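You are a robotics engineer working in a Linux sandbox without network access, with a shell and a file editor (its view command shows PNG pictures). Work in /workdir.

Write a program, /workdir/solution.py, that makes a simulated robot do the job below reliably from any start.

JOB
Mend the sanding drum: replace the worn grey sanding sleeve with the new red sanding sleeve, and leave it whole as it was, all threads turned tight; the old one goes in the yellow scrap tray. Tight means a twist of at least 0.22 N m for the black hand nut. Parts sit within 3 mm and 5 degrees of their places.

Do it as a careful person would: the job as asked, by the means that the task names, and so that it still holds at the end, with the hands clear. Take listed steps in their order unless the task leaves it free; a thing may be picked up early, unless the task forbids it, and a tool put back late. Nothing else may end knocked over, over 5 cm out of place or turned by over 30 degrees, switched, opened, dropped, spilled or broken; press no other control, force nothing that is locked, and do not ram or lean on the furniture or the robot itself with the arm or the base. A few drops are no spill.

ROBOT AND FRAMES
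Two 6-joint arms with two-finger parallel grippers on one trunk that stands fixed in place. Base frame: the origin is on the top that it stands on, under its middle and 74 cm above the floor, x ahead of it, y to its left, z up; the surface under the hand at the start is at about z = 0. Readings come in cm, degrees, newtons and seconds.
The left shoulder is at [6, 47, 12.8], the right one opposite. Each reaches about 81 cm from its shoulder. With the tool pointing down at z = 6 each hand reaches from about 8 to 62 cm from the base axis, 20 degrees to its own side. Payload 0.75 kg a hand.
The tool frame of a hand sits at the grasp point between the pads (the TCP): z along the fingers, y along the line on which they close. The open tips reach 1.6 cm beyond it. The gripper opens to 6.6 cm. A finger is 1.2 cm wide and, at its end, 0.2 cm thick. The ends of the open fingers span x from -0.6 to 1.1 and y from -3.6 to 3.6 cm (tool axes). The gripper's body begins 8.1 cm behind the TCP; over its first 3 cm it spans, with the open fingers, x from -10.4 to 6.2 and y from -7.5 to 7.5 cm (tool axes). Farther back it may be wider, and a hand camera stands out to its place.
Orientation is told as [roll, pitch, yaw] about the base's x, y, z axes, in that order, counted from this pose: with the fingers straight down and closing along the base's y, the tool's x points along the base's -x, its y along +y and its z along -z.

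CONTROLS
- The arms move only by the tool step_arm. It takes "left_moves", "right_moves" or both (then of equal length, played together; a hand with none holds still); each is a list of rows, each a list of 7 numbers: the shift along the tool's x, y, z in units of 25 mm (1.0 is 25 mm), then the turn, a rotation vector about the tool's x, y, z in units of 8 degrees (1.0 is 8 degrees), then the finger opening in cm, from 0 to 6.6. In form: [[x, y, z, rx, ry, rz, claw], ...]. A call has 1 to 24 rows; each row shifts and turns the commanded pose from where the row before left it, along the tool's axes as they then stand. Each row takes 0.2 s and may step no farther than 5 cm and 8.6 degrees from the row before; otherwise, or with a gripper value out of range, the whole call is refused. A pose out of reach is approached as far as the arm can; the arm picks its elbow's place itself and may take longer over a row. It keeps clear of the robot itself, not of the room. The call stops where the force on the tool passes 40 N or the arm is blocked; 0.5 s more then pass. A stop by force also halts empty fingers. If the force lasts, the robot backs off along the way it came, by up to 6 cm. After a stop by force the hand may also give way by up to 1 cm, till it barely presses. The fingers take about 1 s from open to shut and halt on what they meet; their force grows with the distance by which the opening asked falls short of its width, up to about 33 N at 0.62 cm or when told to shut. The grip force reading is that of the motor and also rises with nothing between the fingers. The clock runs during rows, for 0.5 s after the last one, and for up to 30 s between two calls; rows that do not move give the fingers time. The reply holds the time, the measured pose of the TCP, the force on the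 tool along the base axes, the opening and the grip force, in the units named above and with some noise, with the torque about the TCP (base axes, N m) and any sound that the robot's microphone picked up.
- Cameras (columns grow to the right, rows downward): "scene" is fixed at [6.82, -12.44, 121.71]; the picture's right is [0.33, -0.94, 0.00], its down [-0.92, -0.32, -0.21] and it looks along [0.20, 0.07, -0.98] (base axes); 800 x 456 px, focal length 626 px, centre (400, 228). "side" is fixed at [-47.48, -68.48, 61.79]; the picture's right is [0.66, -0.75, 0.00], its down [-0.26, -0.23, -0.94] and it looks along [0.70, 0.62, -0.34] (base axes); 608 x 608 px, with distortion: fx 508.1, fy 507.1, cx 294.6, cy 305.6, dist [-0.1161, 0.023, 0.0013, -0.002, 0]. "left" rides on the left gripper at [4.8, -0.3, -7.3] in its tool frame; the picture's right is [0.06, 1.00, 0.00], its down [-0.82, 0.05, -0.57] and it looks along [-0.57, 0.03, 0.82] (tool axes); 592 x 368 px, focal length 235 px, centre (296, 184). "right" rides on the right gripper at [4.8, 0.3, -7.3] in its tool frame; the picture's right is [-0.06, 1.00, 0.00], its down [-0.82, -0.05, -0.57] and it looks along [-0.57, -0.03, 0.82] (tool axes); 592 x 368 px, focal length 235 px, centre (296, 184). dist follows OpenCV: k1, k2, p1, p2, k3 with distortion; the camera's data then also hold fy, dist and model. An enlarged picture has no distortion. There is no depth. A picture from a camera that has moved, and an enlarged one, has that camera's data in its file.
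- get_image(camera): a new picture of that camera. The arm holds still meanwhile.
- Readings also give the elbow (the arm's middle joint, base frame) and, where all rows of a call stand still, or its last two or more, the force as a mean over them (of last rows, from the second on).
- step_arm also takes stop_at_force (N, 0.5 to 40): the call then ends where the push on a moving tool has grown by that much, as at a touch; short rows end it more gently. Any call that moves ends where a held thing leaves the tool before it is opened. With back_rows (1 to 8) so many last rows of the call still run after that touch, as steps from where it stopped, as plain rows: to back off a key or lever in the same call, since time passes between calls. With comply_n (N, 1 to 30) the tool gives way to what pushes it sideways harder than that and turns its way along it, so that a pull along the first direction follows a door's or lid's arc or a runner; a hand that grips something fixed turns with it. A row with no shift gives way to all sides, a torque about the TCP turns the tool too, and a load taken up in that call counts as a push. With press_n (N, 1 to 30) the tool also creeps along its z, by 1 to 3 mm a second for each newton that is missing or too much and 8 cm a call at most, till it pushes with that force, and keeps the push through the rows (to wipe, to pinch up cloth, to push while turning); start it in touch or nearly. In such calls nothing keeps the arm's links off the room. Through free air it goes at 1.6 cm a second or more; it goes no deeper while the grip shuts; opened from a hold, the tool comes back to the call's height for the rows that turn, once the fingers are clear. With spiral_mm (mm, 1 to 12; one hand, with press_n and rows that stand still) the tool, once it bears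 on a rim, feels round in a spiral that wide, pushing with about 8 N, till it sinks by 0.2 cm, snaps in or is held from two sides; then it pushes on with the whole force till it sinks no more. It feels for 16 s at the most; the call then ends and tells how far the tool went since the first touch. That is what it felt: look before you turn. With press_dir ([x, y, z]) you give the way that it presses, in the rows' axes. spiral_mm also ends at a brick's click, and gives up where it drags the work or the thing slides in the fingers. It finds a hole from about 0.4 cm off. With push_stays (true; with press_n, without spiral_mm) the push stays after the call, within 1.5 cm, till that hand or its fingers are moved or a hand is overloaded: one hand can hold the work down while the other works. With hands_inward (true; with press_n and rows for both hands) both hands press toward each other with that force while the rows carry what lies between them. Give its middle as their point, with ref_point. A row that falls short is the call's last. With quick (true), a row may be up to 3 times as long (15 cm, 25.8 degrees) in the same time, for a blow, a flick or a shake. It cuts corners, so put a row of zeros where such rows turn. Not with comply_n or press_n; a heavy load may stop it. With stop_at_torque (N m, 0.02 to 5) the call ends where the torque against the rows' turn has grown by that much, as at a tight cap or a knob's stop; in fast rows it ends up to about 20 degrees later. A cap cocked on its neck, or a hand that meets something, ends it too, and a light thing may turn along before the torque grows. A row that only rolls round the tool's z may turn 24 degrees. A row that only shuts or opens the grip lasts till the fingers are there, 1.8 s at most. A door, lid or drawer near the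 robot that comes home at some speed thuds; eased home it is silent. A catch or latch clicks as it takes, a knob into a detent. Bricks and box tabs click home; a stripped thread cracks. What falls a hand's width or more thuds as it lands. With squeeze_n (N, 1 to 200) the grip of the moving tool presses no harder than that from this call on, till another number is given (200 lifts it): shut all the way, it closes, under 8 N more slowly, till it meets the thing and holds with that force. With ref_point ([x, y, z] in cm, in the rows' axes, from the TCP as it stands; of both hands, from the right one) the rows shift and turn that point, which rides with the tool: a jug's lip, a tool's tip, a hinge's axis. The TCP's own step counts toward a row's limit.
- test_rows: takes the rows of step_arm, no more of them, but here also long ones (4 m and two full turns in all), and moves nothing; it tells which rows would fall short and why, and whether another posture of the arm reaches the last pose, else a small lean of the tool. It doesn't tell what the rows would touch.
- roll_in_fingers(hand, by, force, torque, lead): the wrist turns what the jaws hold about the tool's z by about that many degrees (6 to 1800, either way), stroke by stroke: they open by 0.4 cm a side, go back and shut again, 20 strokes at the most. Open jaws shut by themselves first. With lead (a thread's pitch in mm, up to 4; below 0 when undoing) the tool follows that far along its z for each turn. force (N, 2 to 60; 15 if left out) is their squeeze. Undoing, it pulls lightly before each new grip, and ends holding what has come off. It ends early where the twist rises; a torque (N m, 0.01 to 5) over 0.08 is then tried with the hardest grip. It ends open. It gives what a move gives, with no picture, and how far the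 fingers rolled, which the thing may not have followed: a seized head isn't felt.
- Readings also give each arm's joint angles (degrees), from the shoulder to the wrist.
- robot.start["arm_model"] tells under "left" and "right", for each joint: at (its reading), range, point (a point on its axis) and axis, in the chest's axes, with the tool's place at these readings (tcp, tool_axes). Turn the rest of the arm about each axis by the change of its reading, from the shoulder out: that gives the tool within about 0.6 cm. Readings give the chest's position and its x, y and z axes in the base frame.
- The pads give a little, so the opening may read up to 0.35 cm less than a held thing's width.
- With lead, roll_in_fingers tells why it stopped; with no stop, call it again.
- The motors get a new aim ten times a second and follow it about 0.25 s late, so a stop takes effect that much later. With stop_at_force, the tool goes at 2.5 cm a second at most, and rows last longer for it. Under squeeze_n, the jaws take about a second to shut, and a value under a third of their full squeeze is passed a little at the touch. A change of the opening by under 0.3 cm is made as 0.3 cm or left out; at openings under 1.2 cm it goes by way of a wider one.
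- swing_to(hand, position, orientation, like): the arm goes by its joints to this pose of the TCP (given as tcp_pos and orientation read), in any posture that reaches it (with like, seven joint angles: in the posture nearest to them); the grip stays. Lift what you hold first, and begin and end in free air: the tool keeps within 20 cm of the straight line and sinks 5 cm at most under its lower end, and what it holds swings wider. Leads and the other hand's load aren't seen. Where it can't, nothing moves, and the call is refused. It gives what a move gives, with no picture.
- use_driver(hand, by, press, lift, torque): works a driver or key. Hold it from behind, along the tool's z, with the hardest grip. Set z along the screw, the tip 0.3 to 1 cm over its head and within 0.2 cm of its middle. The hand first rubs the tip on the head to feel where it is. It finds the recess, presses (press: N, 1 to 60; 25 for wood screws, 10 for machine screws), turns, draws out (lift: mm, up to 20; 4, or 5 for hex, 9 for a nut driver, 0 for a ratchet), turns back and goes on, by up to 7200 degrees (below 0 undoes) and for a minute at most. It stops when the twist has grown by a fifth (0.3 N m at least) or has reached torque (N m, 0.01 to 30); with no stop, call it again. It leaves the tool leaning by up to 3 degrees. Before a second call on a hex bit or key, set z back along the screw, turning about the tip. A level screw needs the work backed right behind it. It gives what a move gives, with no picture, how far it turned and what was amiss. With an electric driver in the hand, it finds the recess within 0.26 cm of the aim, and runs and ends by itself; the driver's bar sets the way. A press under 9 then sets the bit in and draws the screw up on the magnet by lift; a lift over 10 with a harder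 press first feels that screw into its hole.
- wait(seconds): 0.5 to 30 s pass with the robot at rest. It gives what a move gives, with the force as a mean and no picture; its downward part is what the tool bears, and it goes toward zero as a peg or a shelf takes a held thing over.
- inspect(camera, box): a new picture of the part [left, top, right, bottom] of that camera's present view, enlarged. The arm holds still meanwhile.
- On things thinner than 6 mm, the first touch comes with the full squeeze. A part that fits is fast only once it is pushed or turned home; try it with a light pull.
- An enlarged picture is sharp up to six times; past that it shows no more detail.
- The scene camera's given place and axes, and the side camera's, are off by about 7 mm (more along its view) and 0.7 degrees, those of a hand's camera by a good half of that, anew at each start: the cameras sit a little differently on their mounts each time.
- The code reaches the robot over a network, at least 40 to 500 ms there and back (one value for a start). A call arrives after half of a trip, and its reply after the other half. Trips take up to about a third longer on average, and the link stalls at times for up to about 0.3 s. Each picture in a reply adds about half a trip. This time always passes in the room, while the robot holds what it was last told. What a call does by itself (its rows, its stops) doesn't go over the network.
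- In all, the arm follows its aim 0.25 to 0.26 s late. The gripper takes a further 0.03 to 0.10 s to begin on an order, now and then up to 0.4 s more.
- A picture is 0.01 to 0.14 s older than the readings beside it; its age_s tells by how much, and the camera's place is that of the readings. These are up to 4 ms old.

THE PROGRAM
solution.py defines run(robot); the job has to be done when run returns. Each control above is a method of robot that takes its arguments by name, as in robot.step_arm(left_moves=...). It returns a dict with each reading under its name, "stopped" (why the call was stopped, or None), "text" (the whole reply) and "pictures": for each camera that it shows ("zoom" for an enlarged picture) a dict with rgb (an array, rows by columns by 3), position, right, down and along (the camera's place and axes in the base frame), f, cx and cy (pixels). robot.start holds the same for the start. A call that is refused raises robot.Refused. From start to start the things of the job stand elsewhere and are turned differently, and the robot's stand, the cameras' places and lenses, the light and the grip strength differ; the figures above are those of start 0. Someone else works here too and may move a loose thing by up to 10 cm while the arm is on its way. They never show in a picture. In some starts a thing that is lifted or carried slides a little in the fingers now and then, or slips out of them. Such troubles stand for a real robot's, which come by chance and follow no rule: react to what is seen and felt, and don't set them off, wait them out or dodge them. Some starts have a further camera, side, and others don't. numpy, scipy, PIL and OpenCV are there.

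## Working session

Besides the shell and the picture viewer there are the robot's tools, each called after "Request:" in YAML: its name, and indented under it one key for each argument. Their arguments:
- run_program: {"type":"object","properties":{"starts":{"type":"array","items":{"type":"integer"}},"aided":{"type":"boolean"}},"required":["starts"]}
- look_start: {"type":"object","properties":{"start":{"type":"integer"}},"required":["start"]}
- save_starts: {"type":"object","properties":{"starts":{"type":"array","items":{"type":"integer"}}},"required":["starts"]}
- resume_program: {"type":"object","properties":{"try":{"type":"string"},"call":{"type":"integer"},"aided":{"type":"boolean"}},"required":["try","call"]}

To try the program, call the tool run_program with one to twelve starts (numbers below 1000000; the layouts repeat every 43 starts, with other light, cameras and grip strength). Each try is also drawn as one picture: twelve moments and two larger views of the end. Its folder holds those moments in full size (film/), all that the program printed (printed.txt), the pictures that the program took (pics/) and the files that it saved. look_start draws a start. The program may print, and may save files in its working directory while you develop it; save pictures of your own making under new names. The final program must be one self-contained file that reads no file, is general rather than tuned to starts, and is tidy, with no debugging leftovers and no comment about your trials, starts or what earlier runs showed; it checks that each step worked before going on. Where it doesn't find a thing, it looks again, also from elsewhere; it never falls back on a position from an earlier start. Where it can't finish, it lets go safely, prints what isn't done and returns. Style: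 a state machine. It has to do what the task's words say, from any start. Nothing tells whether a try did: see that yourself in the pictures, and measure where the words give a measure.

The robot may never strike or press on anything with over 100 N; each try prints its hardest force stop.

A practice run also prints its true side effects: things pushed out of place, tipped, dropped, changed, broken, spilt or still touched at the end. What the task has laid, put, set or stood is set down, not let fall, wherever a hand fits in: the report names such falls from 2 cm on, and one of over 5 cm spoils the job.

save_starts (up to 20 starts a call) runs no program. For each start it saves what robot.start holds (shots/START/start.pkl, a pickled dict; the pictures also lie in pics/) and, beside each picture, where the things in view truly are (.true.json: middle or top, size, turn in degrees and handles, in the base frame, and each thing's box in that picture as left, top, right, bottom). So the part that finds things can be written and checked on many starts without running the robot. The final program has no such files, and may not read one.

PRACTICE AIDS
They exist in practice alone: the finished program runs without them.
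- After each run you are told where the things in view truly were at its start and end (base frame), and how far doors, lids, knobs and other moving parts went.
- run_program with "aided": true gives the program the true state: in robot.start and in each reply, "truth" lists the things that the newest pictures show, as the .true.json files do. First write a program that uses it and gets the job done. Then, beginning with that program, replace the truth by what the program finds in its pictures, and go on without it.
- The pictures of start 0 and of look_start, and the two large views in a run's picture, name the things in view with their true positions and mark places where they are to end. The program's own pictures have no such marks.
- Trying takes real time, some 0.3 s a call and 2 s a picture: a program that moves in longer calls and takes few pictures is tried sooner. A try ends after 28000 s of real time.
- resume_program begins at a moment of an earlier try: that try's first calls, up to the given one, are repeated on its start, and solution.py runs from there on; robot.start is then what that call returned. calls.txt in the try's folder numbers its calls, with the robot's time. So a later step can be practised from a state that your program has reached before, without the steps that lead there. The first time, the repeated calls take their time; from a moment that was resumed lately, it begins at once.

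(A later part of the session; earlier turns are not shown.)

```bash
cd /workdir; cat > summ.py <<'E'
import json,pickle,glob,os
for s in range(43):
    if not os.path.exists(f'shots/{s}'): continue
    d=pickle.load(open(f'shots/{s}/start.pkl','rb'))
    th={}
    for f in glob.glob(f'shots/{s}/pics/*.true.json'):
        for t in json.load(open(f))['things']:
            if 'centre' in t: th[(t['name'],tuple(t['centre']))]=t
    print('==',s,list(d['pictures']),d['left_tcp_pos'],d['right_tcp_pos'],d['pictures']['scene']['position'],d['pictures']['scene']['f'], d['chest position'])
    print('   ','; '.join(f"{k[0]} {t['centre']} y{t['yaw']:.0f}"+(f" {t['size']}" if ('sleeve' in k[0] or 'nut' in k[0] or 'flange' in k[0]) else '') for k,t in sorted(th.items())))
E
python3 summ.py
```

```text
== 0 ['scene', 'right', 'left', 'side'] [28.52, 30.64, 31.78] [30.08, -47.01, 32.64] [  6.82 -12.44 121.71] 626.4 [-0.0, -0.0, 12.8]
    aluminium drum flange [30.8, 14.7, 12.7] y-90 [5.0, 4.8, 1.2]; black hand nut [30.8, 14.7, 15.0] y-90 [4.0, 4.0, 3.3]; cork backing block [21.8, -21.8, 1.5] y-90; leaflet [48.6, 29.0, 13.3] y-93; leaflet [54.2, -44.8, 13.3] y-90; new red sanding sleeve [17.5, 0.0, 3.8] y-136 [4.6, 4.6, 7.5]; turned cherry bowl [34.8, -16.3, 2.8] y-90; worn grey sanding sleeve [30.8, 14.7, 8.4] y-90 [4.6, 4.6, 7.5]; yellow scrap tray [15.1, 21.4, 1.8] y-85
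== 1 ['scene', 'right', 'left', 'side'] [32.3, 39.26, 31.77] [30.08, -47.01, 32.62] [-11.14   4.28 109.34] 600.2 [0.01, 0.01, 12.79]
    aluminium drum flange [35.8, 14.7, 12.7] y-90 [5.0, 4.8, 1.2]; black hand nut [35.8, 14.7, 15.0] y-90 [4.0, 4.0, 3.3]; cork backing block [26.8, -21.8, 1.5] y-90; leaflet [57.2, 18.1, 13.3] y-90; leaflet [59.2, -44.8, 13.3] y-90; new red sanding sleeve [35.7, 0.3, 3.8] y174 [4.6, 4.6, 7.5]; turned cherry bowl [39.8, -16.3, 2.8] y-90; worn grey sanding sleeve [35.8, 14.7, 8.4] y-90 [4.6, 4.6, 7.5]; yellow scrap tray [21.9, 24.4, 1.8] y-83
== 2 ['scene', 'right', 'left', 'side'] [34.91, 43.17, 31.75] [30.08, -46.98, 32.61] [  9.31  -8.8  119.71] 626.4 [0.0, -0.01, 12.8]
    aluminium drum flange [30.8, 14.7, 12.7] y-90 [5.0, 4.8, 1.2]; black hand nut [30.8, 14.7, 15.0] y-90 [4.0, 4.0, 3.3]; cork backing block [21.8, -21.8, 1.5] y-90; leaflet [50.5, 25.3, 13.3] y-93; leaflet [54.2, -44.8, 13.3] y-90; new red sanding sleeve [27.8, -4.9, 3.8] y175 [4.6, 4.6, 7.5]; turned cherry bowl [34.8, -16.3, 2.8] y-90; worn grey sanding sleeve [30.8, 14.7, 8.4] y-90 [4.6, 4.6, 7.5]; yellow scrap tray [17.3, 22.3, 1.8] y-88
== 3 ['scene', 'right', 'left', 'side'] [23.44, 34.75, 37.7] [30.05, -47.0, 32.62] [ -9.54  -4.17 118.87] 626.4 [-0.0, -0.01, 12.8]
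    aluminium drum flange [30.8, 14.7, 12.7] y-90 [5.0, 4.8, 1.2]; black hand nut [30.8, 14.7, 15.0] y-90 [4.0, 4.0, 3.3]; cork backing block [21.8, -21.8, 1.5] y-90; leaflet [50.7, 30.5, 13.3] y-89; leaflet [54.2, -44.8, 13.3] y-90; new red sanding sleeve [18.3, 8.5, 3.8] y-8 [4.6, 4.6, 7.5]; turned cherry bowl [34.8, -16.3, 2.8] y-90; worn grey sanding sleeve [30.8, 14.7, 8.4] y-90 [4.6, 4.6, 7.5]; yellow scrap tray [20.1, 28.6, 1.8] y-58
== 4 ['scene', 'right', 'left', 'side'] [29.85, 36.58, 31.76] [30.06, -47.02, 32.63] [ 11.49  -2.42 122.33] 411.1 [0.01, 0.01, 12.81]
    aluminium drum flange [30.8, 14.7, 12.7] y-90 [5.0, 4.8, 1.2]; black hand nut [30.8, 14.7, 15.0] y-90 [4.0, 4.0, 3.3]; cork backing block [21.8, -21.8, 1.5] y-90; leaflet [51.7, 30.4, 13.3] y-92; leaflet [54.2, -44.8, 13.3] y-90; new red sanding sleeve [20.7, 17.6, 3.8] y-23 [4.6, 4.6, 7.5]; turned cherry bowl [34.8, -16.3, 2.8] y-90; worn grey sanding sleeve [30.8, 14.7, 8.4] y-90 [4.6, 4.6, 7.5]; yellow scrap tray [23.1, 32.4, 1.8] y-90
== 5 ['scene', 'right', 'left', 'side'] [30.17, 38.57, 31.81] [30.08, -47.02, 32.54] [ -6.51  -4.5  118.82] 626.4 [0.02, 0.01, 12.81]
    aluminium drum flange [35.8, 19.7, 12.7] y-90 [5.0, 4.8, 1.2]; black hand nut [35.8, 19.7, 15.0] y-90 [4.0, 4.0, 3.3]; cork backing block [26.8, -16.8, 1.5] y-90; leaflet [57.4, 33.2, 13.3] y-85; leaflet [59.2, -39.8, 13.3] y-90; new red sanding sleeve [41.5, 6.6, 3.8] y170 [4.6, 4.6, 7.5]; worn grey sanding sleeve [35.8, 19.7, 8.4] y-90 [4.6, 4.6, 7.5]; yellow scrap tray [21.2, 33.6, 1.8] y-101
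== 6 ['scene', 'right', 'left', 'side'] [25.7, 36.2, 33.94] [30.07, -47.0, 32.64] [ 25.87 -11.03 121.33] 626.4 [-0.02, -0.01, 12.79]
    aluminium drum flange [30.8, 14.7, 12.7] y-90 [5.0, 4.8, 1.2]; black hand nut [30.8, 14.7, 15.0] y-90 [4.0, 4.0, 3.3]; cork backing block [21.8, -21.8, 1.5] y-90; leaflet [51.3, 33.9, 13.3] y-82; leaflet [54.2, -44.8, 13.3] y-90; new red sanding sleeve [38.1, -1.7, 3.8] y43 [4.6, 4.6, 7.5]; turned cherry bowl [34.8, -16.3, 2.8] y-90; worn grey sanding sleeve [30.8, 14.7, 8.4] y-90 [4.6, 4.6, 7.5]; yellow scrap tray [18.7, 30.8, 1.8] y-67
== 7 ['scene', 'right', 'left', 'side'] [28.76, 30.47, 34.94] [30.03, -46.98, 32.69] [-10.   -11.33 111.88] 626.4 [-0.0, -0.0, 12.82]
    aluminium drum flange [30.8, 14.7, 12.7] y-90 [5.0, 4.8, 1.2]; black hand nut [30.8, 14.7, 15.0] y-90 [4.0, 4.0, 3.3]; cork backing block [21.8, -21.8, 1.5] y-90; leaflet [51.7, 22.8, 13.3] y-89; leaflet [54.2, -44.8, 13.3] y-90; new red sanding sleeve [23.0, 1.2, 3.8] y166 [4.6, 4.6, 7.5]; turned cherry bowl [34.8, -16.3, 2.8] y-90; worn grey sanding sleeve [30.8, 14.7, 8.4] y-90 [4.6, 4.6, 7.5]; yellow scrap tray [27.0, 33.9, 1.8] y-87
== 8 ['scene', 'right', 'left', 'side'] [31.63, 41.54, 31.82] [30.06, -47.0, 32.62] [ -6.11  -0.19 112.82] 626.4 [0.02, -0.03, 12.79]
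    aluminium drum flange [30.8, 14.7, 12.7] y-90 [5.0, 4.8, 1.2]; black hand nut [30.8, 14.7, 15.0] y-90 [4.0, 4.0, 3.3]; cork backing block [21.8, -21.8, 1.5] y-90; leaflet [49.0, 17.8, 13.3] y-88; leaflet [54.2, -44.8, 13.3] y-90; new red sanding sleeve [15.6, 8.0, 3.8] y25 [4.6, 4.6, 7.5]; turned cherry bowl [34.8, -16.3, 2.8] y-90; worn grey sanding sleeve [30.8, 14.7, 8.4] y-90 [4.6, 4.6, 7.5]; yellow scrap tray [29.2, 30.1, 1.8] y-103
== 9 ['scene', 'right', 'left', 'side'] [28.95, 30.17, 35.25] [30.04, -47.0, 32.64] [ -6.93   7.04 114.86] 580.2 [0.0, 0.0, 12.81]
    aluminium drum flange [40.8, 14.7, 12.7] y-90 [5.0, 4.8, 1.2]; black hand nut [40.8, 14.7, 15.0] y-90 [4.0, 4.0, 3.3]; cork backing block [31.8, -21.8, 1.5] y-90; leaflet [59.5, 21.5, 13.3] y-88; leaflet [64.2, -44.8, 13.3] y-90; new red sanding sleeve [17.8, 7.1, 3.8] y-16 [4.6, 4.6, 7.5]; worn grey sanding sleeve [40.8, 14.7, 8.4] y-90 [4.6, 4.6, 7.5]; yellow scrap tray [39.2, 32.0, 1.8] y-92
== 10 ['scene', 'right', 'left', 'side'] [30.81, 28.36, 35.22] [30.04, -47.0, 32.65] [ 28.03 -10.53 118.14] 626.4 [-0.01, -0.01, 12.79]
    aluminium drum flange [40.8, 14.7, 12.7] y-90 [5.0, 4.8, 1.2]; black hand nut [40.8, 14.7, 15.0] y-90 [4.0, 4.0, 3.3]; cork backing block [31.8, -21.8, 1.5] y-90; leaflet [61.4, 21.4, 13.3] y-95; leaflet [64.2, -44.8, 13.3] y-90; new red sanding sleeve [37.0, 1.2, 3.8] y77 [4.6, 4.6, 7.5]; worn grey sanding sleeve [40.8, 14.7, 8.4] y-90 [4.6, 4.6, 7.5]; yellow scrap tray [29.8, 32.6, 1.8] y-84
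== 11 ['scene', 'right', 'left', 'side'] [32.57, 35.02, 31.79] [30.09, -47.0, 32.65] [-14.9   -0.39 110.49] 626.4 [0.01, 0.0, 12.79]
    aluminium drum flange [30.8, 14.7, 12.7] y-90 [5.0, 4.8, 1.2]; black hand nut [30.8, 14.7, 15.0] y-90 [4.0, 4.0, 3.3]; cork backing block [21.8, -21.8, 1.5] y-90; leaflet [48.9, 18.9, 13.3] y-94; leaflet [54.2, -44.8, 13.3] y-90; new red sanding sleeve [18.7, 8.0, 3.8] y-113 [4.6, 4.6, 7.5]; turned cherry bowl [34.8, -16.3, 2.8] y-90; worn grey sanding sleeve [30.8, 14.7, 8.4] y-90 [4.6, 4.6, 7.5]; yellow scrap tray [22.9, 30.9, 1.8] y-109
== 12 ['scene', 'right', 'left', 'side'] [27.84, 31.26, 36.62] [30.08, -47.0, 32.65] [-33.86 -19.63 148.22] 626.4 [0.01, -0.01, 12.81]
    aluminium drum flange [30.8, 14.7, 12.7] y-90 [5.0, 4.8, 1.2]; black hand nut [30.8, 14.7, 15.0] y-90 [4.0, 4.0, 3.3]; cork backing block [21.8, -21.8, 1.5] y-90; leaflet [54.2, -44.8, 13.3] y-90; leaflet [54.6, 31.4, 13.3] y-91; new red sanding sleeve [35.0, 4.5, 3.8] y-74 [4.6, 4.6, 7.5]; turned cherry bowl [34.8, -16.3, 2.8] y-90; worn grey sanding sleeve [30.8, 14.7, 8.4] y-90 [4.6, 4.6, 7.5]; yellow scrap tray [15.0, 27.8, 1.8] y-88
== 13 ['scene', 'right', 'left', 'side'] [25.76, 32.96, 35.78] [30.06, -46.95, 32.61] [  1.2    1.07 118.2 ] 578.5 [0.01, -0.01, 12.79]
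    aluminium drum flange [30.8, 14.7, 12.7] y-90 [5.0, 4.8, 1.2]; black hand nut [30.8, 14.7, 15.0] y-90 [4.0, 4.0, 3.3]; cork backing block [21.8, -21.8, 1.5] y-90; leaflet [49.7, 26.8, 13.3] y-85; leaflet [54.2, -44.8, 13.3] y-90; new red sanding sleeve [21.0, 6.3, 3.8] y161 [4.6, 4.6, 7.5]; turned cherry bowl [34.8, -16.3, 2.8] y-90; worn grey sanding sleeve [30.8, 14.7, 8.4] y-90 [4.6, 4.6, 7.5]; yellow scrap tray [19.1, 28.6, 1.8] y-63
== 14 ['scene', 'right', 'left', 'side'] [34.79, 41.83, 31.78] [30.08, -46.98, 32.67] [ -7.91  -4.01 109.67] 626.4 [0.01, -0.0, 12.81]
    aluminium drum flange [35.8, 14.7, 12.7] y-90 [5.0, 4.8, 1.2]; black hand nut [35.8, 14.7, 15.0] y-90 [4.0, 4.0, 3.3]; cork backing block [26.8, -21.8, 1.5] y-90; leaflet [54.4, 16.0, 13.3] y-83; leaflet [59.2, -44.8, 13.3] y-90; new red sanding sleeve [36.5, 3.1, 3.8] y96 [4.6, 4.6, 7.5]; turned cherry bowl [39.8, -16.3, 2.8] y-90; worn grey sanding sleeve [35.8, 14.7, 8.4] y-90 [4.6, 4.6, 7.5]; yellow scrap tray [24.9, 31.5, 1.8] y-103
== 15 ['scene', 'right', 'left', 'side'] [29.99, 29.26, 31.77] [30.07, -47.03, 32.59] [  2.14 -10.83 113.33] 599.5 [-0.0, 0.01, 12.81]
    aluminium drum flange [40.8, 14.7, 12.7] y-90 [5.0, 4.8, 1.2]; black hand nut [40.8, 14.7, 15.0] y-90 [4.0, 4.0, 3.3]; cork backing block [31.8, -21.8, 1.5] y-90; leaflet [59.6, 16.3, 13.3] y-90; leaflet [64.2, -44.8, 13.3] y-90; new red sanding sleeve [21.7, 0.9, 3.8] y160 [4.6, 4.6, 7.5]; worn grey sanding sleeve [40.8, 14.7, 8.4] y-90 [4.6, 4.6, 7.5]; yellow scrap tray [38.1, 29.8, 1.8] y-72
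== 16 ['scene', 'right', 'left', 'side'] [29.12, 43.56, 31.77] [30.05, -47.03, 32.65] [-15.08   9.22 113.93] 626.4 [-0.0, -0.03, 12.78]
    aluminium drum flange [30.8, 14.7, 12.7] y-90 [5.0, 4.8, 1.2]; black hand nut [30.8, 14.7, 15.0] y-90 [4.0, 4.0, 3.3]; cork backing block [21.8, -21.8, 1.5] y-90; leaflet [47.4, 27.3, 13.3] y-87; leaflet [54.2, -44.8, 13.3] y-90; new red sanding sleeve [16.5, 7.5, 3.8] y-155 [4.6, 4.6, 7.5]; turned cherry bowl [34.8, -16.3, 2.8] y-90; worn grey sanding sleeve [30.8, 14.7, 8.4] y-90 [4.6, 4.6, 7.5]; yellow scrap tray [17.7, 27.7, 1.8] y-104
== 17 ['scene', 'right', 'left', 'side'] [30.37, 42.32, 31.81] [30.04, -46.95, 32.6] [-13.42   2.16 114.78] 625.6 [-0.02, -0.01, 12.8]
    aluminium drum flange [30.8, 19.7, 12.7] y-90 [5.0, 4.8, 1.2]; black hand nut [30.8, 19.7, 15.0] y-90 [4.0, 4.0, 3.3]; cork backing block [21.8, -16.8, 1.5] y-90; leaflet [50.5, 22.7, 13.3] y-94; leaflet [54.2, -39.8, 13.3] y-90; new red sanding sleeve [13.9, 10.4, 3.8] y15 [4.6, 4.6, 7.5]; worn grey sanding sleeve [30.8, 19.7, 8.4] y-90 [4.6, 4.6, 7.5]; yellow scrap tray [22.7, 34.9, 1.8] y-69
== 18 ['scene', 'right', 'left', 'side'] [29.01, 30.21, 31.81] [30.05, -46.97, 32.68] [-25.27   0.31 143.96] 626.4 [-0.0, 0.01, 12.8]
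    aluminium drum flange [30.8, 14.7, 12.7] y-90 [5.0, 4.8, 1.2]; black hand nut [30.8, 14.7, 15.0] y-90 [4.0, 4.0, 3.3]; cork backing block [21.8, -21.8, 1.5] y-90; leaflet [52.8, 21.2, 13.3] y-88; leaflet [54.2, -44.8, 13.3] y-90; new red sanding sleeve [23.3, 2.0, 3.8] y50 [4.6, 4.6, 7.5]; turned cherry bowl [34.8, -16.3, 2.8] y-90; worn grey sanding sleeve [30.8, 14.7, 8.4] y-90 [4.6, 4.6, 7.5]; yellow scrap tray [32.8, 29.0, 1.8] y-101
== 19 ['scene', 'right', 'left', 'side'] [33.54, 47.58, 31.81] [30.05, -46.97, 32.67] [-22.2  -11.06 144.24] 626.4 [-0.01, -0.0, 12.81]
    aluminium drum flange [35.8, 14.7, 12.7] y-90 [5.0, 4.8, 1.2]; black hand nut [35.8, 14.7, 15.0] y-90 [4.0, 4.0, 3.3]; cork backing block [26.8, -21.8, 1.5] y-90; leaflet [51.7, 15.2, 13.3] y-88; leaflet [59.2, -44.8, 13.3] y-90; new red sanding sleeve [24.5, 2.0, 3.8] y16 [4.6, 4.6, 7.5]; turned cherry bowl [39.8, -16.3, 2.8] y-90; worn grey sanding sleeve [35.8, 14.7, 8.4] y-90 [4.6, 4.6, 7.5]; yellow scrap tray [28.8, 34.5, 1.8] y-111
== 20 ['scene', 'right', 'left', 'side'] [30.3, 34.97, 31.74] [30.02, -46.97, 32.69] [ 12.29 -16.62 119.7 ] 626.4 [0.01, -0.0, 12.79]
    aluminium drum flange [30.8, 14.7, 12.7] y-90 [5.0, 4.8, 1.2]; black hand nut [30.8, 14.7, 15.0] y-90 [4.0, 4.0, 3.3]; cork backing block [21.8, -21.8, 1.5] y-90; leaflet [49.8, 28.6, 13.3] y-85; leaflet [54.2, -44.8, 13.3] y-90; new red sanding sleeve [17.0, -3.4, 3.8] y-61 [4.6, 4.6, 7.5]; turned cherry bowl [34.8, -16.3, 2.8] y-90; worn grey sanding sleeve [30.8, 14.7, 8.4] y-90 [4.6, 4.6, 7.5]; yellow scrap tray [26.3, 34.5, 1.8] y-66
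== 21 ['scene', 'right', 'left', 'side'] [29.91, 41.02, 31.86] [30.06, -46.99, 32.56] [ -8.93   6.35 119.66] 626.4 [-0.0, -0.01, 12.8]
    aluminium drum flange [30.8, 19.7, 12.7] y-90 [5.0, 4.8, 1.2]; black hand nut [30.8, 19.7, 15.0] y-90 [4.0, 4.0, 3.3]; cork backing block [21.8, -16.8, 1.5] y-90; leaflet [50.9, 36.1, 13.3] y-89; leaflet [54.2, -39.8, 13.3] y-90; new red sanding sleeve [25.9, 5.9, 3.8] y69 [4.6, 4.6, 7.5]; worn grey sanding sleeve [30.8, 19.7, 8.4] y-90 [4.6, 4.6, 7.5]; yellow scrap tray [23.7, 35.7, 1.8] y-87
== 22 ['scene', 'right', 'left', 'side'] [25.28, 33.37, 37.18] [30.06, -47.01, 32.66] [-16.83   8.61 111.37] 606.9 [-0.01, -0.0, 12.8]
    aluminium drum flange [30.8, 14.7, 12.7] y-90 [5.0, 4.8, 1.2]; black hand nut [30.8, 14.7, 15.0] y-90 [4.0, 4.0, 3.3]; cork backing block [21.8, -21.8, 1.5] y-90; leaflet [53.3, 19.9, 13.3] y-92; leaflet [54.2, -44.8, 13.3] y-90; new red sanding sleeve [28.3, 5.2, 3.8] y-79 [4.6, 4.6, 7.5]; turned cherry bowl [34.8, -16.3, 2.8] y-90; worn grey sanding sleeve [30.8, 14.7, 8.4] y-90 [4.6, 4.6, 7.5]; yellow scrap tray [18.0, 26.5, 1.8] y-73
== 23 ['scene', 'right', 'left', 'side'] [27.82, 31.3, 35.26] [30.11, -46.97, 32.63] [  3.04 -13.07 115.03] 626.4 [-0.02, 0.01, 12.81]
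    aluminium drum flange [30.8, 14.7, 12.7] y-90 [5.0, 4.8, 1.2]; black hand nut [30.8, 14.7, 15.0] y-90 [4.0, 4.0, 3.3]; cork backing block [21.8, -21.8, 1.5] y-90; leaflet [54.2, -44.8, 13.3] y-90; leaflet [54.7, 12.9, 13.3] y-89; new red sanding sleeve [34.9, -1.0, 3.8] y124 [4.6, 4.6, 7.5]; turned cherry bowl [34.8, -16.3, 2.8] y-90; worn grey sanding sleeve [30.8, 14.7, 8.4] y-90 [4.6, 4.6, 7.5]; yellow scrap tray [30.4, 35.6, 1.8] y-59
== 24 ['scene', 'right', 'left', 'side'] [24.8, 33.76, 37.83] [30.01, -46.99, 32.59] [ 23.92 -26.78 119.59] 626.4 [-0.01, -0.01, 12.79]
    aluminium drum flange [35.8, 19.7, 12.7] y-90 [5.0, 4.8, 1.2]; black hand nut [35.8, 19.7, 15.0] y-90 [4.0, 4.0, 3.3]; cork backing block [26.8, -16.8, 1.5] y-90; leaflet [55.8, 34.8, 13.3] y-93; leaflet [59.2, -39.8, 13.3] y-90; new red sanding sleeve [43.7, 3.1, 3.8] y-166 [4.6, 4.6, 7.5]; worn grey sanding sleeve [35.8, 19.7, 8.4] y-90 [4.6, 4.6, 7.5]; yellow scrap tray [30.8, 39.3, 1.8] y-80
== 25 ['scene', 'right', 'left', 'side'] [28.29, 38.61, 36.45] [30.02, -46.95, 32.66] [-16.39   8.54 108.23] 604.2 [0.01, 0.01, 12.81]
    aluminium drum flange [30.8, 14.7, 12.7] y-90 [5.0, 4.8, 1.2]; black hand nut [30.8, 14.7, 15.0] y-90 [4.0, 4.0, 3.3]; cork backing block [21.8, -21.8, 1.5] y-90; leaflet [52.9, 14.7, 13.3] y-86; leaflet [54.2, -44.8, 13.3] y-90; new red sanding sleeve [36.8, 7.8, 3.8] y155 [4.6, 4.6, 7.5]; turned cherry bowl [34.8, -16.3, 2.8] y-90; worn grey sanding sleeve [30.8, 14.7, 8.4] y-90 [4.6, 4.6, 7.5]; yellow scrap tray [17.2, 30.0, 1.8] y-74
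== 26 ['scene', 'right', 'left', 'side'] [34.76, 38.82, 31.8] [30.07, -47.03, 32.66] [-25.61 -11.75 140.2 ] 626.4 [0.0, -0.0, 12.81]
    aluminium drum flange [30.8, 14.7, 12.7] y-90 [5.0, 4.8, 1.2]; black hand nut [30.8, 14.7, 15.0] y-90 [4.0, 4.0, 3.3]; cork backing block [21.8, -21.8, 1.5] y-90; leaflet [50.4, 14.9, 13.3] y-89; leaflet [54.2, -44.8, 13.3] y-90; new red sanding sleeve [31.3, 1.6, 3.8] y49 [4.6, 4.6, 7.5]; turned cherry bowl [34.8, -16.3, 2.8] y-90; worn grey sanding sleeve [30.8, 14.7, 8.4] y-90 [4.6, 4.6, 7.5]; yellow scrap tray [30.1, 30.1, 1.8] y-72
== 27 ['scene', 'right', 'left', 'side'] [29.84, 40.33, 31.85] [30.07, -46.98, 32.59] [  5.29  -1.67 117.59] 574.9 [0.0, 0.01, 12.81]
    aluminium drum flange [40.8, 14.7, 12.7] y-90 [5.0, 4.8, 1.2]; black hand nut [40.8, 14.7, 15.0] y-90 [4.0, 4.0, 3.3]; cork backing block [31.8, -21.8, 1.5] y-90; leaflet [56.6, 21.7, 13.3] y-90; leaflet [64.2, -44.8, 13.3] y-90; new red sanding sleeve [19.0, 9.6, 3.8] y-85 [4.6, 4.6, 7.5]; worn grey sanding sleeve [40.8, 14.7, 8.4] y-90 [4.6, 4.6, 7.5]; yellow scrap tray [34.4, 31.2, 1.8] y-117
== 28 ['scene', 'right', 'left', 'side'] [32.6, 48.84, 31.77] [30.09, -47.01, 32.65] [-11.81  -2.31 116.09] 626.4 [-0.01, -0.0, 12.81]
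    aluminium drum flange [30.8, 14.7, 12.7] y-90 [5.0, 4.8, 1.2]; black hand nut [30.8, 14.7, 15.0] y-90 [4.0, 4.0, 3.3]; cork backing block [21.8, -21.8, 1.5] y-90; leaflet [49.5, 23.6, 13.3] y-90; leaflet [54.2, -44.8, 13.3] y-90; new red sanding sleeve [13.3, 6.1, 3.8] y-105 [4.6, 4.6, 7.5]; turned cherry bowl [34.8, -16.3, 2.8] y-90; worn grey sanding sleeve [30.8, 14.7, 8.4] y-90 [4.6, 4.6, 7.5]; yellow scrap tray [28.5, 34.4, 1.8] y-105
== 29 ['scene', 'right', 'left', 'side'] [33.05, 32.32, 31.79] [30.08, -46.97, 32.66] [ -1.58 -19.34 116.91] 626.4 [-0.0, -0.0, 12.8]
    aluminium drum flange [35.8, 14.7, 12.7] y-90 [5.0, 4.8, 1.2]; black hand nut [35.8, 14.7, 15.0] y-90 [4.0, 4.0, 3.3]; cork backing block [26.8, -21.8, 1.5] y-90; leaflet [53.6, 30.1, 13.3] y-82; leaflet [59.2, -44.8, 13.3] y-90; new red sanding sleeve [33.5, 1.0, 3.8] y-7 [4.6, 4.6, 7.5]; turned cherry bowl [39.8, -16.3, 2.8] y-90; worn grey sanding sleeve [35.8, 14.7, 8.4] y-90 [4.6, 4.6, 7.5]; yellow scrap tray [19.7, 18.6, 1.8] y-74
== 30 ['scene', 'right', 'left', 'side'] [29.97, 29.29, 35.74] [30.09, -47.01, 32.66] [ 17.71 -29.5  116.1 ] 626.4 [0.0, -0.02, 12.81]
    aluminium drum flange [35.8, 14.7, 12.7] y-90 [5.0, 4.8, 1.2]; black hand nut [35.8, 14.7, 15.0] y-90 [4.0, 4.0, 3.3]; cork backing block [26.8, -21.8, 1.5] y-90; leaflet [58.3, 26.1, 13.3] y-91; leaflet [59.2, -44.8, 13.3] y-90; new red sanding sleeve [33.6, -2.8, 3.8] y111 [4.6, 4.6, 7.5]; turned cherry bowl [39.8, -16.3, 2.8] y-90; worn grey sanding sleeve [35.8, 14.7, 8.4] y-90 [4.6, 4.6, 7.5]; yellow scrap tray [30.4, 31.4, 1.8] y-110
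== 31 ['scene', 'right', 'left', 'side'] [23.57, 34.59, 38.47] [30.04, -47.01, 32.64] [-29.12  -1.15 145.06] 626.4 [0.01, 0.0, 12.78]
    aluminium drum flange [25.8, 19.7, 12.7] y-90 [5.0, 4.8, 1.2]; black hand nut [25.8, 19.7, 15.0] y-90 [4.0, 4.0, 3.3]; leaflet [49.1, 27.2, 13.3] y-88; leaflet [49.2, -39.8, 13.3] y-90; new red sanding sleeve [33.3, 5.6, 3.8] y-58 [4.6, 4.6, 7.5]; worn grey sanding sleeve [25.8, 19.7, 8.4] y-90 [4.6, 4.6, 7.5]; yellow scrap tray [24.5, 33.5, 1.8] y-80
== 32 ['scene', 'right', 'left', 'side'] [29.08, 30.12, 34.69] [30.03, -47.02, 32.65] [ 15.68   9.21 119.7 ] 626.4 [0.01, 0.0, 12.8]
    aluminium drum flange [30.8, 14.7, 12.7] y-90 [5.0, 4.8, 1.2]; black hand nut [30.8, 14.7, 15.0] y-90 [4.0, 4.0, 3.3]; cork backing block [21.8, -21.8, 1.5] y-90; leaflet [51.1, 24.9, 13.3] y-97; leaflet [54.2, -44.8, 13.3] y-90; new red sanding sleeve [24.4, 2.7, 3.8] y149 [4.6, 4.6, 7.5]; turned cherry bowl [34.8, -16.3, 2.8] y-90; worn grey sanding sleeve [30.8, 14.7, 8.4] y-90 [4.6, 4.6, 7.5]; yellow scrap tray [21.5, 32.6, 1.8] y-100
== 33 ['scene', 'right', 'left', 'side'] [29.66, 37.92, 36.59] [30.04, -47.02, 32.62] [  4.87   4.97 114.56] 626.4 [-0.01, -0.02, 12.81]
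    aluminium drum flange [40.8, 19.7, 12.7] y-90 [5.0, 4.8, 1.2]; black hand nut [40.8, 19.7, 15.0] y-90 [4.0, 4.0, 3.3]; cork backing block [31.8, -16.8, 1.5] y-90; leaflet [64.2, -39.8, 13.3] y-90; new red sanding sleeve [46.0, 4.1, 3.8] y19 [4.6, 4.6, 7.5]; worn grey sanding sleeve [40.8, 19.7, 8.4] y-90 [4.6, 4.6, 7.5]; yellow scrap tray [35.1, 36.3, 1.8] y-119
== 34 ['scene', 'right', 'left', 'side'] [26.87, 32.09, 36.93] [30.05, -47.0, 32.62] [  8.12   1.61 117.53] 515.6 [0.01, -0.01, 12.79]
    aluminium drum flange [30.8, 14.7, 12.7] y-90 [5.0, 4.8, 1.2]; black hand nut [30.8, 14.7, 15.0] y-90 [4.0, 4.0, 3.3]; cork backing block [21.8, -21.8, 1.5] y-90; leaflet [53.8, 22.1, 13.3] y-88; leaflet [54.2, -44.8, 13.3] y-90; new red sanding sleeve [38.6, 11.2, 3.8] y-87 [4.6, 4.6, 7.5]; turned cherry bowl [34.8, -16.3, 2.8] y-90; worn grey sanding sleeve [30.8, 14.7, 8.4] y-90 [4.6, 4.6, 7.5]; yellow scrap tray [18.2, 31.6, 1.8] y-55
== 35 ['scene', 'right', 'left', 'side'] [32.65, 35.43, 31.81] [30.05, -46.98, 32.62] [ -4.81  -3.41 113.91] 626.4 [-0.0, -0.01, 12.8]
    aluminium drum flange [30.8, 14.7, 12.7] y-90 [5.0, 4.8, 1.2]; black hand nut [30.8, 14.7, 15.0] y-90 [4.0, 4.0, 3.3]; cork backing block [21.8, -21.8, 1.5] y-90; leaflet [51.6, 19.7, 13.3] y-87; leaflet [54.2, -44.8, 13.3] y-90; new red sanding sleeve [32.8, 0.8, 3.8] y137 [4.6, 4.6, 7.5]; turned cherry bowl [34.8, -16.3, 2.8] y-90; worn grey sanding sleeve [30.8, 14.7, 8.4] y-90 [4.6, 4.6, 7.5]; yellow scrap tray [28.6, 35.6, 1.8] y-112
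== 36 ['scene', 'right', 'left', 'side'] [31.64, 44.2, 31.82] [30.05, -47.01, 32.64] [-12.97  15.67 110.63] 591.5 [-0.0, 0.03, 12.8]
    aluminium drum flange [30.8, 14.7, 12.7] y-90 [5.0, 4.8, 1.2]; black hand nut [30.8, 14.7, 15.0] y-90 [4.0, 4.0, 3.3]; cork backing block [21.8, -21.8, 1.5] y-90; leaflet [54.2, -44.8, 13.3] y-90; leaflet [55.0, 18.0, 13.3] y-91; new red sanding sleeve [14.4, 0.6, 3.8] y111 [4.6, 4.6, 7.5]; turned cherry bowl [34.8, -16.3, 2.8] y-90; worn grey sanding sleeve [30.8, 14.7, 8.4] y-90 [4.6, 4.6, 7.5]; yellow scrap tray [34.3, 34.6, 1.8] y-74
== 37 ['scene', 'right', 'left', 'side'] [32.75, 49.15, 34.83] [30.07, -46.98, 32.65] [-15.73  17.01 113.8 ] 549.5 [-0.01, -0.0, 12.8]
    aluminium drum flange [30.8, 14.7, 12.7] y-90 [5.0, 4.8, 1.2]; black hand nut [30.8, 14.7, 15.0] y-90 [4.0, 4.0, 3.3]; cork backing block [21.8, -21.8, 1.5] y-90; leaflet [50.5, 32.7, 13.3] y-80; leaflet [54.2, -44.8, 13.3] y-90; new red sanding sleeve [32.1, 2.9, 3.8] y-28 [4.6, 4.6, 7.5]; turned cherry bowl [34.8, -16.3, 2.8] y-90; worn grey sanding sleeve [30.8, 14.7, 8.4] y-90 [4.6, 4.6, 7.5]; yellow scrap tray [14.3, 28.0, 1.8] y-83
== 38 ['scene', 'right', 'left', 'side'] [33.25, 45.17, 31.76] [30.07, -46.98, 32.62] [ 21.95 -11.1  115.6 ] 626.4 [-0.01, -0.01, 12.8]
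    aluminium drum flange [30.8, 14.7, 12.7] y-90 [5.0, 4.8, 1.2]; black hand nut [30.8, 14.7, 15.0] y-90 [4.0, 4.0, 3.3]; cork backing block [21.8, -21.8, 1.5] y-90; leaflet [53.0, 22.1, 13.3] y-92; leaflet [54.2, -44.8, 13.3] y-90; new red sanding sleeve [35.0, 2.0, 3.8] y-152 [4.6, 4.6, 7.5]; turned cherry bowl [34.8, -16.3, 2.8] y-90; worn grey sanding sleeve [30.8, 14.7, 8.4] y-90 [4.6, 4.6, 7.5]; yellow scrap tray [21.6, 30.5, 1.8] y-69
== 39 ['scene', 'right', 'left', 'side'] [31.1, 35.67, 31.82] [30.06, -47.0, 32.59] [-17.46   9.27 146.58] 626.4 [0.02, 0.02, 12.82]
    aluminium drum flange [40.8, 19.7, 12.7] y-90 [5.0, 4.8, 1.2]; black hand nut [40.8, 19.7, 15.0] y-90 [4.0, 4.0, 3.3]; cork backing block [31.8, -16.8, 1.5] y-90; leaflet [59.8, 29.1, 13.3] y-82; leaflet [64.2, -39.8, 13.3] y-90; new red sanding sleeve [33.6, 6.6, 3.8] y46 [4.6, 4.6, 7.5]; worn grey sanding sleeve [40.8, 19.7, 8.4] y-90 [4.6, 4.6, 7.5]; yellow scrap tray [26.8, 35.8, 1.8] y-126
```

```bash
cd /workdir; mkdir -p viz; python3 -c "
import pickle,numpy as np,cv2
for b in range(4):
    ims=[pickle.load(open(f'shots/{s}/start.pkl','rb'))['pictures']['scene']['rgb'] for s in range(b*10,b*10+10)]
    ims=[cv2.putText(np.ascontiguousarray(cv2.resize(i,(640,365))),str(b*10+k),(5,25),0,1,(255,255,0),2) for k,i in enumerate(ims)]+[np.zeros((365,640,3),np.uint8)]*2
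    m=np.vstack([np.hstack(ims[i*3:i*3+3]) for i in range(4)])
    cv2.imwrite(f'viz/m{b}.png',m[...,::-1])
"
```

```text
(no output)
```

View /workdir/viz/m0.png

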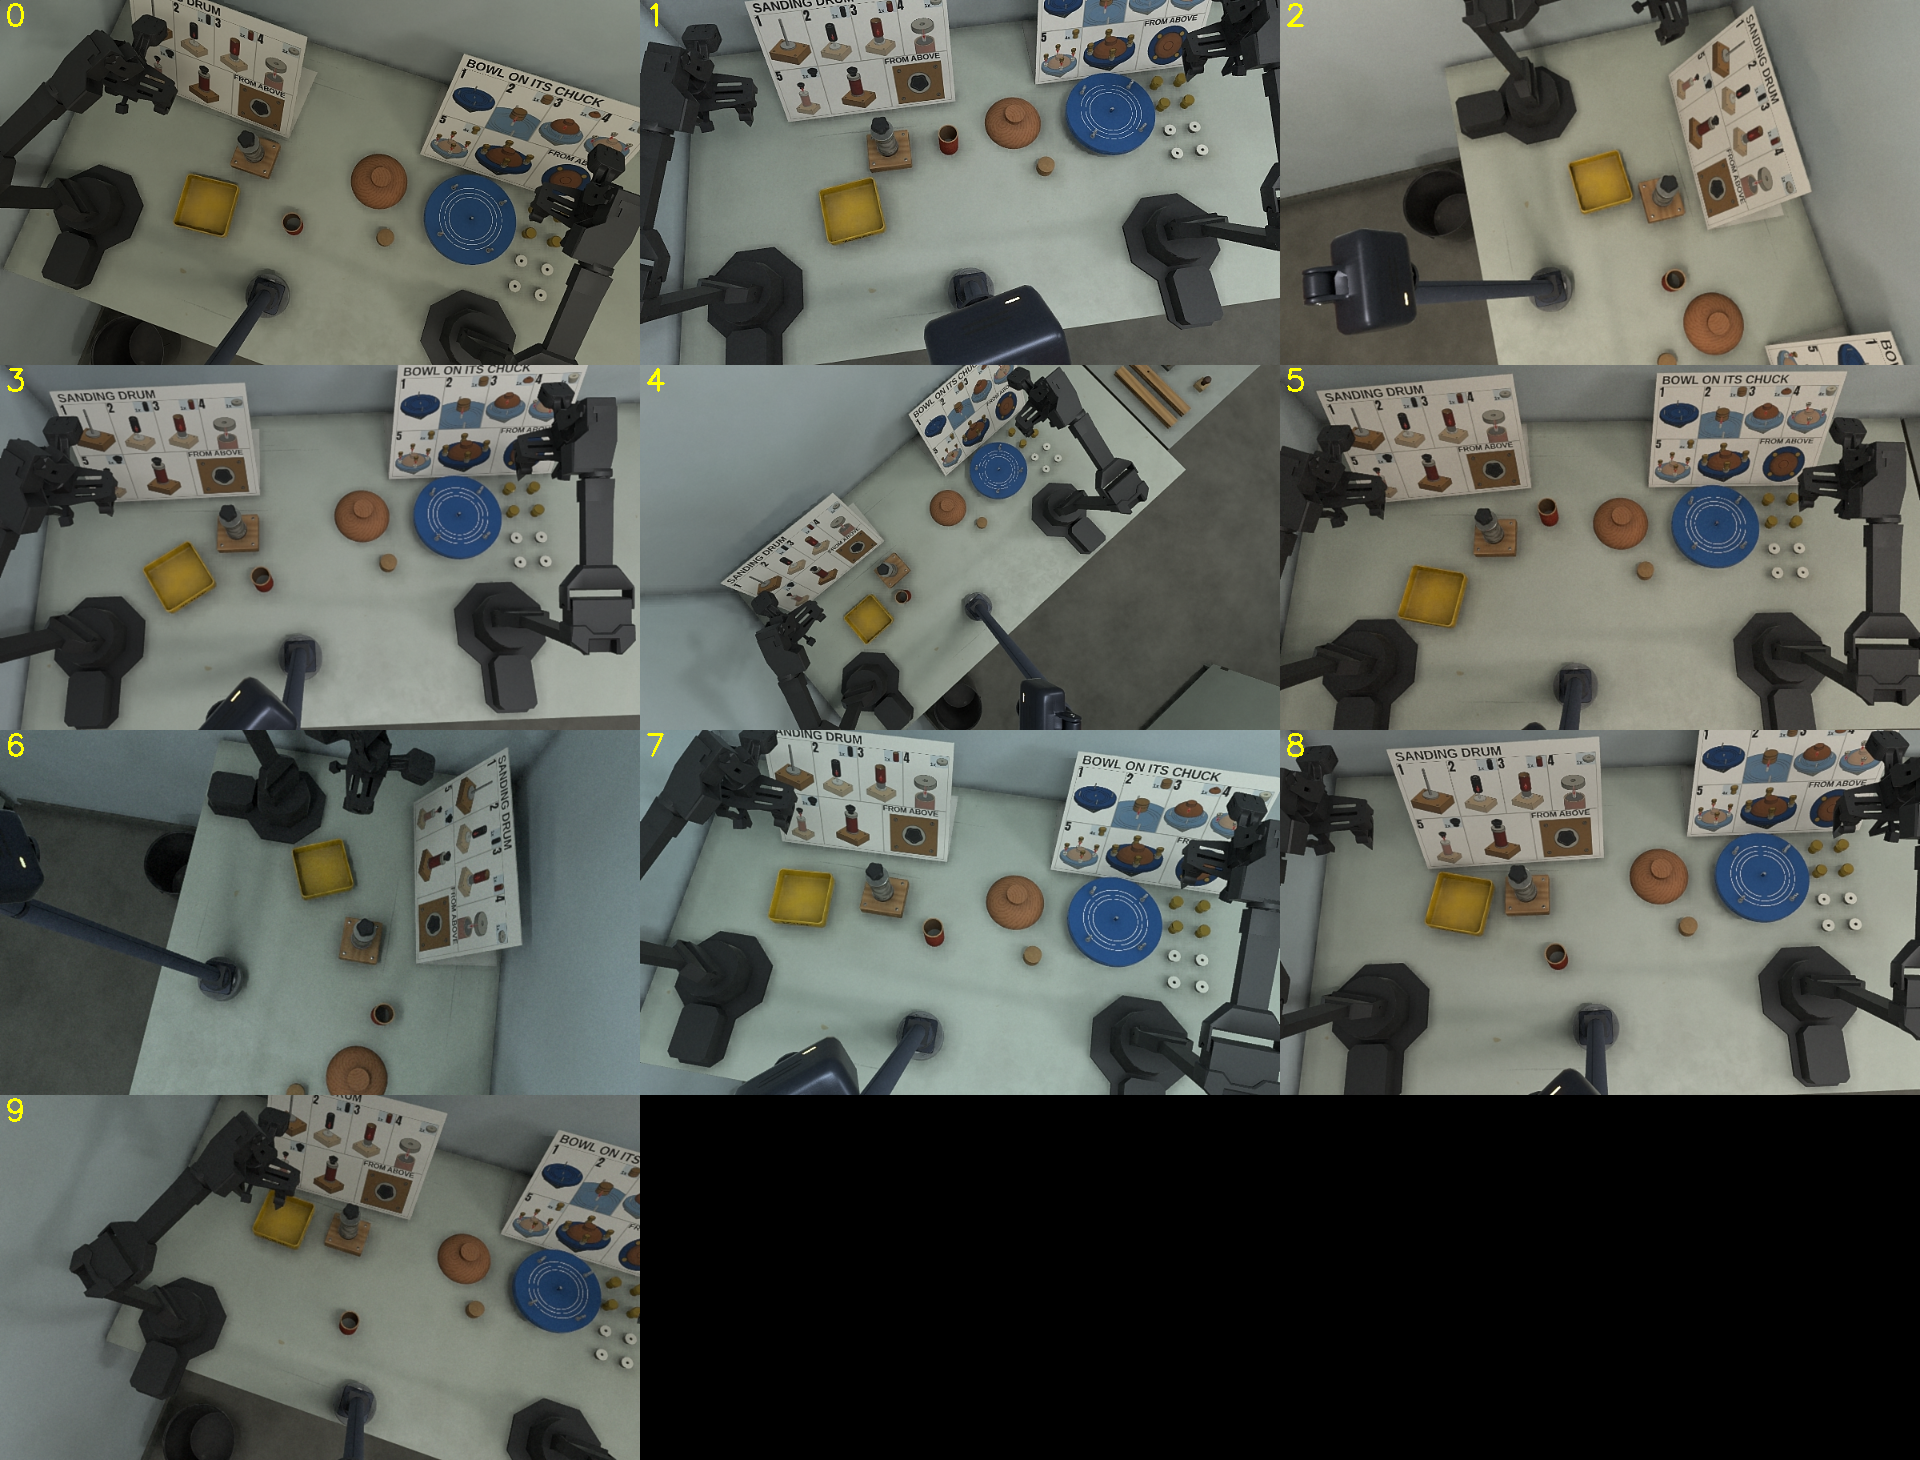

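```bash
cd /workdir; cat > solution.py <<'E'
import numpy as np
def proj(p,X):
    d=np.asarray(X,float)-p['position']
    x,y=d@p['right']/(d@p['along']),d@p['down']/(d@p['along'])
    if 'dist' in p:
        k1,k2,p1,p2,k3=p['dist'];r2=x*x+y*y;g=1+k1*r2+k2*r2*r2+k3*r2**3
        x,y=x*g+2*p1*x*y+p2*(r2+2*x*x),y*g+p1*(r2+2*y*y)+2*p2*x*y
    return np.array([p['cx']+p['f']*x,p['cy']+p.get('fy',p['f'])*y])
def run(robot):
    s=robot.start
    T={t['name']:t for t in s['truth'] if 'centre' in t} if isinstance(s['truth'],list) else s['truth']
    print(s['truth'])
    sc=s['pictures']['scene']
    r=robot.inspect(camera='scene',box=[130,0,330,160]); print(r['text']); print({k:v for k,v in r['pictures']['zoom'].items() if k!='rgb'},r['pictures']['zoom']['rgb'].shape)
    for cam in ['scene','side']:
        p=s['pictures'][cam]
        for n,h in [('worn grey sanding sleeve',50),('new red sanding sleeve',35)]:
            u=proj(p,T[n]['centre'])
            r=robot.inspect(camera=cam,box=[int(u[0]-h),int(u[1]-h),int(u[0]+h),int(u[1]+h)])
            print(r['text']); print({k:v for k,v in r['pictures']['zoom'].items() if k!='rgb'},r['pictures']['zoom']['rgb'].shape)
    r=robot.inspect(camera='left',box=[100,100,400,360]);print(r['text'])
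    print(dir(robot))
E
```

```text
(no output)
```

Request:
run_program:
  starts: [1]
  aided: true

```text
start 1: the program ran to its end; ended at 2 s after 6 calls; force stops 0; side effects: none; picture: runs/003_start1/film.png
truly, at the start (base frame, cm): new red sanding sleeve middle [35.7, 0.3, 3.8], turned 174.0 degrees; aluminium drum flange middle [35.8, 14.7, 12.7], turned -90.0 degrees; black hand nut middle [35.8, 14.7, 15.0], turned -90.0 degrees; worn grey sanding sleeve middle [35.8, 14.7, 8.4], turned -90.0 degrees; yellow scrap tray top [21.9, 24.4, 0.4], turned -83.0 degrees; yellow scrap tray middle [21.9, 24.4, 1.8], turned -83.0 degrees; leaflet middle [59.2, -44.8, 13.3], turned -90.0 degrees; leaflet middle [57.2, 18.1, 13.3], turned -90.0 degrees; cork backing block middle [26.8, -21.8, 1.5], turned -90.0 degrees; turned cherry bowl middle [39.8, -16.3, 2.8], turned -90.0 degrees
truly, at the end (base frame, cm): new red sanding sleeve middle [35.7, 0.3, 3.8], turned 174.0 degrees; aluminium drum flange middle [35.8, 14.7, 12.7], turned -90.0 degrees; black hand nut middle [35.8, 14.7, 15.0], turned -90.0 degrees; worn grey sanding sleeve middle [35.8, 14.7, 8.4], turned -90.0 degrees; yellow scrap tray top [21.9, 24.4, 0.4], turned -83.0 degrees; yellow scrap tray middle [21.9, 24.4, 1.8], turned -83.0 degrees; leaflet middle [59.2, -44.8, 13.3], turned -90.0 degrees; leaflet middle [57.2, 18.1, 13.3], turned -90.0 degrees; cork backing block middle [26.8, -21.8, 1.5], turned -90.0 degrees; turned cherry bowl middle [39.8, -16.3, 2.8], turned -90.0 degrees
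 'centre': [59.2, -44.8, 13.3], 'size': [42.0, 19.3, 26.5], 'yaw': -90.0, 'tilt': 0, 'foot_top_z': [0.0, 26.5]}, {'name': 'leaflet', 'centre': [57.2, 18.1, 13.3], 'size': [42.0, 19.3, 26.5], 'yaw': -90.0, 'tilt': 0, 'foot_top_z': [0.0, 26.5]}, {'name': 'cork backing block', 'centre': [26.8, -21.8, 1.5], 'size': [4.0, 4.0, 3.0], 'yaw': -90.0, 'tilt': 0, 'foot_top_z': [0.0, 3.1]}, {'name': 'turned cherry bowl', 'centre': [39.8, -16.3, 2.8], 'size': [14.0, 14.0, 5.5], 'yaw': -90.0, 'tilt': 0, 'foot_top_z': [0.0, 5.5]}]
2.85 times; it has an f, cx and cy of its own
{'position': array([-11.14,   4.28, 109.34]), 'right': array([-0.1338, -0.991 ,  0.    ]), 'down': array([-0.9402,  0.127 , -0.3161]), 'along': array([ 0.3132, -0.0423, -0.9487]), 'f': 1710.5, 'cx': 884.5, 'cy': 649.8, 'age_s': 0.062} (456, 800, 3)
4.56 times; it has an f, cx and cy of its own
{'position': array([-11.14,   4.28, 109.34]), 'right': array([-0.1338, -0.991 ,  0.    ]), 'down': array([-0.9402,  0.127 , -0.3161]), 'along': array([ 0.3132, -0.0423, -0.9487]), 'f': 2736.7, 'cx': 815.0, 'cy': 501.6, 'age_s': 0.057} (456, 800, 3)
6.51 times; it has an f, cx and cy of its own
{'position': array([-11.14,   4.28, 109.34]), 'right': array([-0.1338, -0.991 ,  0.    ]), 'down': array([-0.9402,  0.127 , -0.3161]), 'along': array([ 0.3132, -0.0423, -0.9487]), 'f': 3909.6, 'cx': 484.7, 'cy': 612.3, 'age_s': 0.117} (456, 800, 3)
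6.02 times; it has an f, cx and cy of its own
{'position': array([-37.87, -69.61,  49.24]), 'right': array([ 0.6941, -0.7198,  0.    ]), 'down': array([-0.1677, -0.1617, -0.9725]), 'along': array([ 0.7   ,  0.6751, -0.2329]), 'f': 2966.7, 'cx': 550.2, 'cy': -38.9, 'age_s': 0.076} (608, 608, 3)
8.55 times; it has an f, cx and cy of its own
{'position': array([-37.87, -69.61,  49.24]), 'right': array([ 0.6941, -0.7198,  0.    ]), 'down': array([-0.1677, -0.1617, -0.9725]), 'along': array([ 0.7   ,  0.6751, -0.2329]), 'f': 4211.8, 'cx': 282.6, 'cy': -483.7, 'age_s': 0.07} (608, 608, 3)
1.42 times; it has an f, cx and cy of its own
['Refused', '__class__', '__delattr__', '__dict__', '__dir__', '__doc__', '__eq__', '__firstlineno__', '__format__', '__ge__', '__getattr__', '__getattribute__', '__getstate__', '__gt__', '__hash__', '__init__', '__init_subclass__', '__le__', '__lt__', '__module__', '__ne__', '__new__', '__reduce__', '__reduce_ex__', '__repr__', '__setattr__', '__sizeof__', '__static_attributes__', '__str__', '__subclasshook__', '__weakref__', '_answer', '_n', 'start']
```

```bash
cd /workdir; ls runs/003_start1 runs/003_start1/*/; cat runs/003_start1/calls.txt; python3 -c "
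import cv2,glob,numpy as np
f=sorted(glob.glob('runs/003_start1/pics/*zoom*.png'));print(f)
i=[cv2.imread(x) for x in f]
cv2.imwrite('viz/a.png',np.vstack([np.hstack([i[0],i[1]]),np.hstack([i[3],i[4],np.zeros((608,384,3),np.uint8)])]))
"
```

```text
runs/003_start1:
calls.txt
film
film.png
pics
printed.txt
solution.py

runs/003_start1/film/:
00_0s.png
01_0s.png
02_0s.png
03_0s.png
04_0s.png
05_0s.png
06_2s.png
07_2s.png
08_2s.png
09_2s.png
10_2s.png
11_2s.png

runs/003_start1/pics/:
000_left.json
000_left.png
000_right.json
000_right.png
000_scene.json
000_scene.png
000_side.json
000_side.png
001_zoom.json
001_zoom.png
002_zoom.json
002_zoom.png
003_zoom.json
003_zoom.png
004_zoom.json
004_zoom.png
005_zoom.json
005_zoom.png
006_zoom.json
006_zoom.png
1 0.1 s inspect
2 0.4 s inspect
3 0.7 s inspect
4 0.9 s inspect
5 1.2 s inspect
6 1.4 s inspect
['runs/003_start1/pics/001_zoom.png', 'runs/003_start1/pics/002_zoom.png', 'runs/003_start1/pics/003_zoom.png', 'runs/003_start1/pics/004_zoom.png', 'runs/003_start1/pics/005_zoom.png', 'runs/003_start1/pics/006_zoom.png']
```

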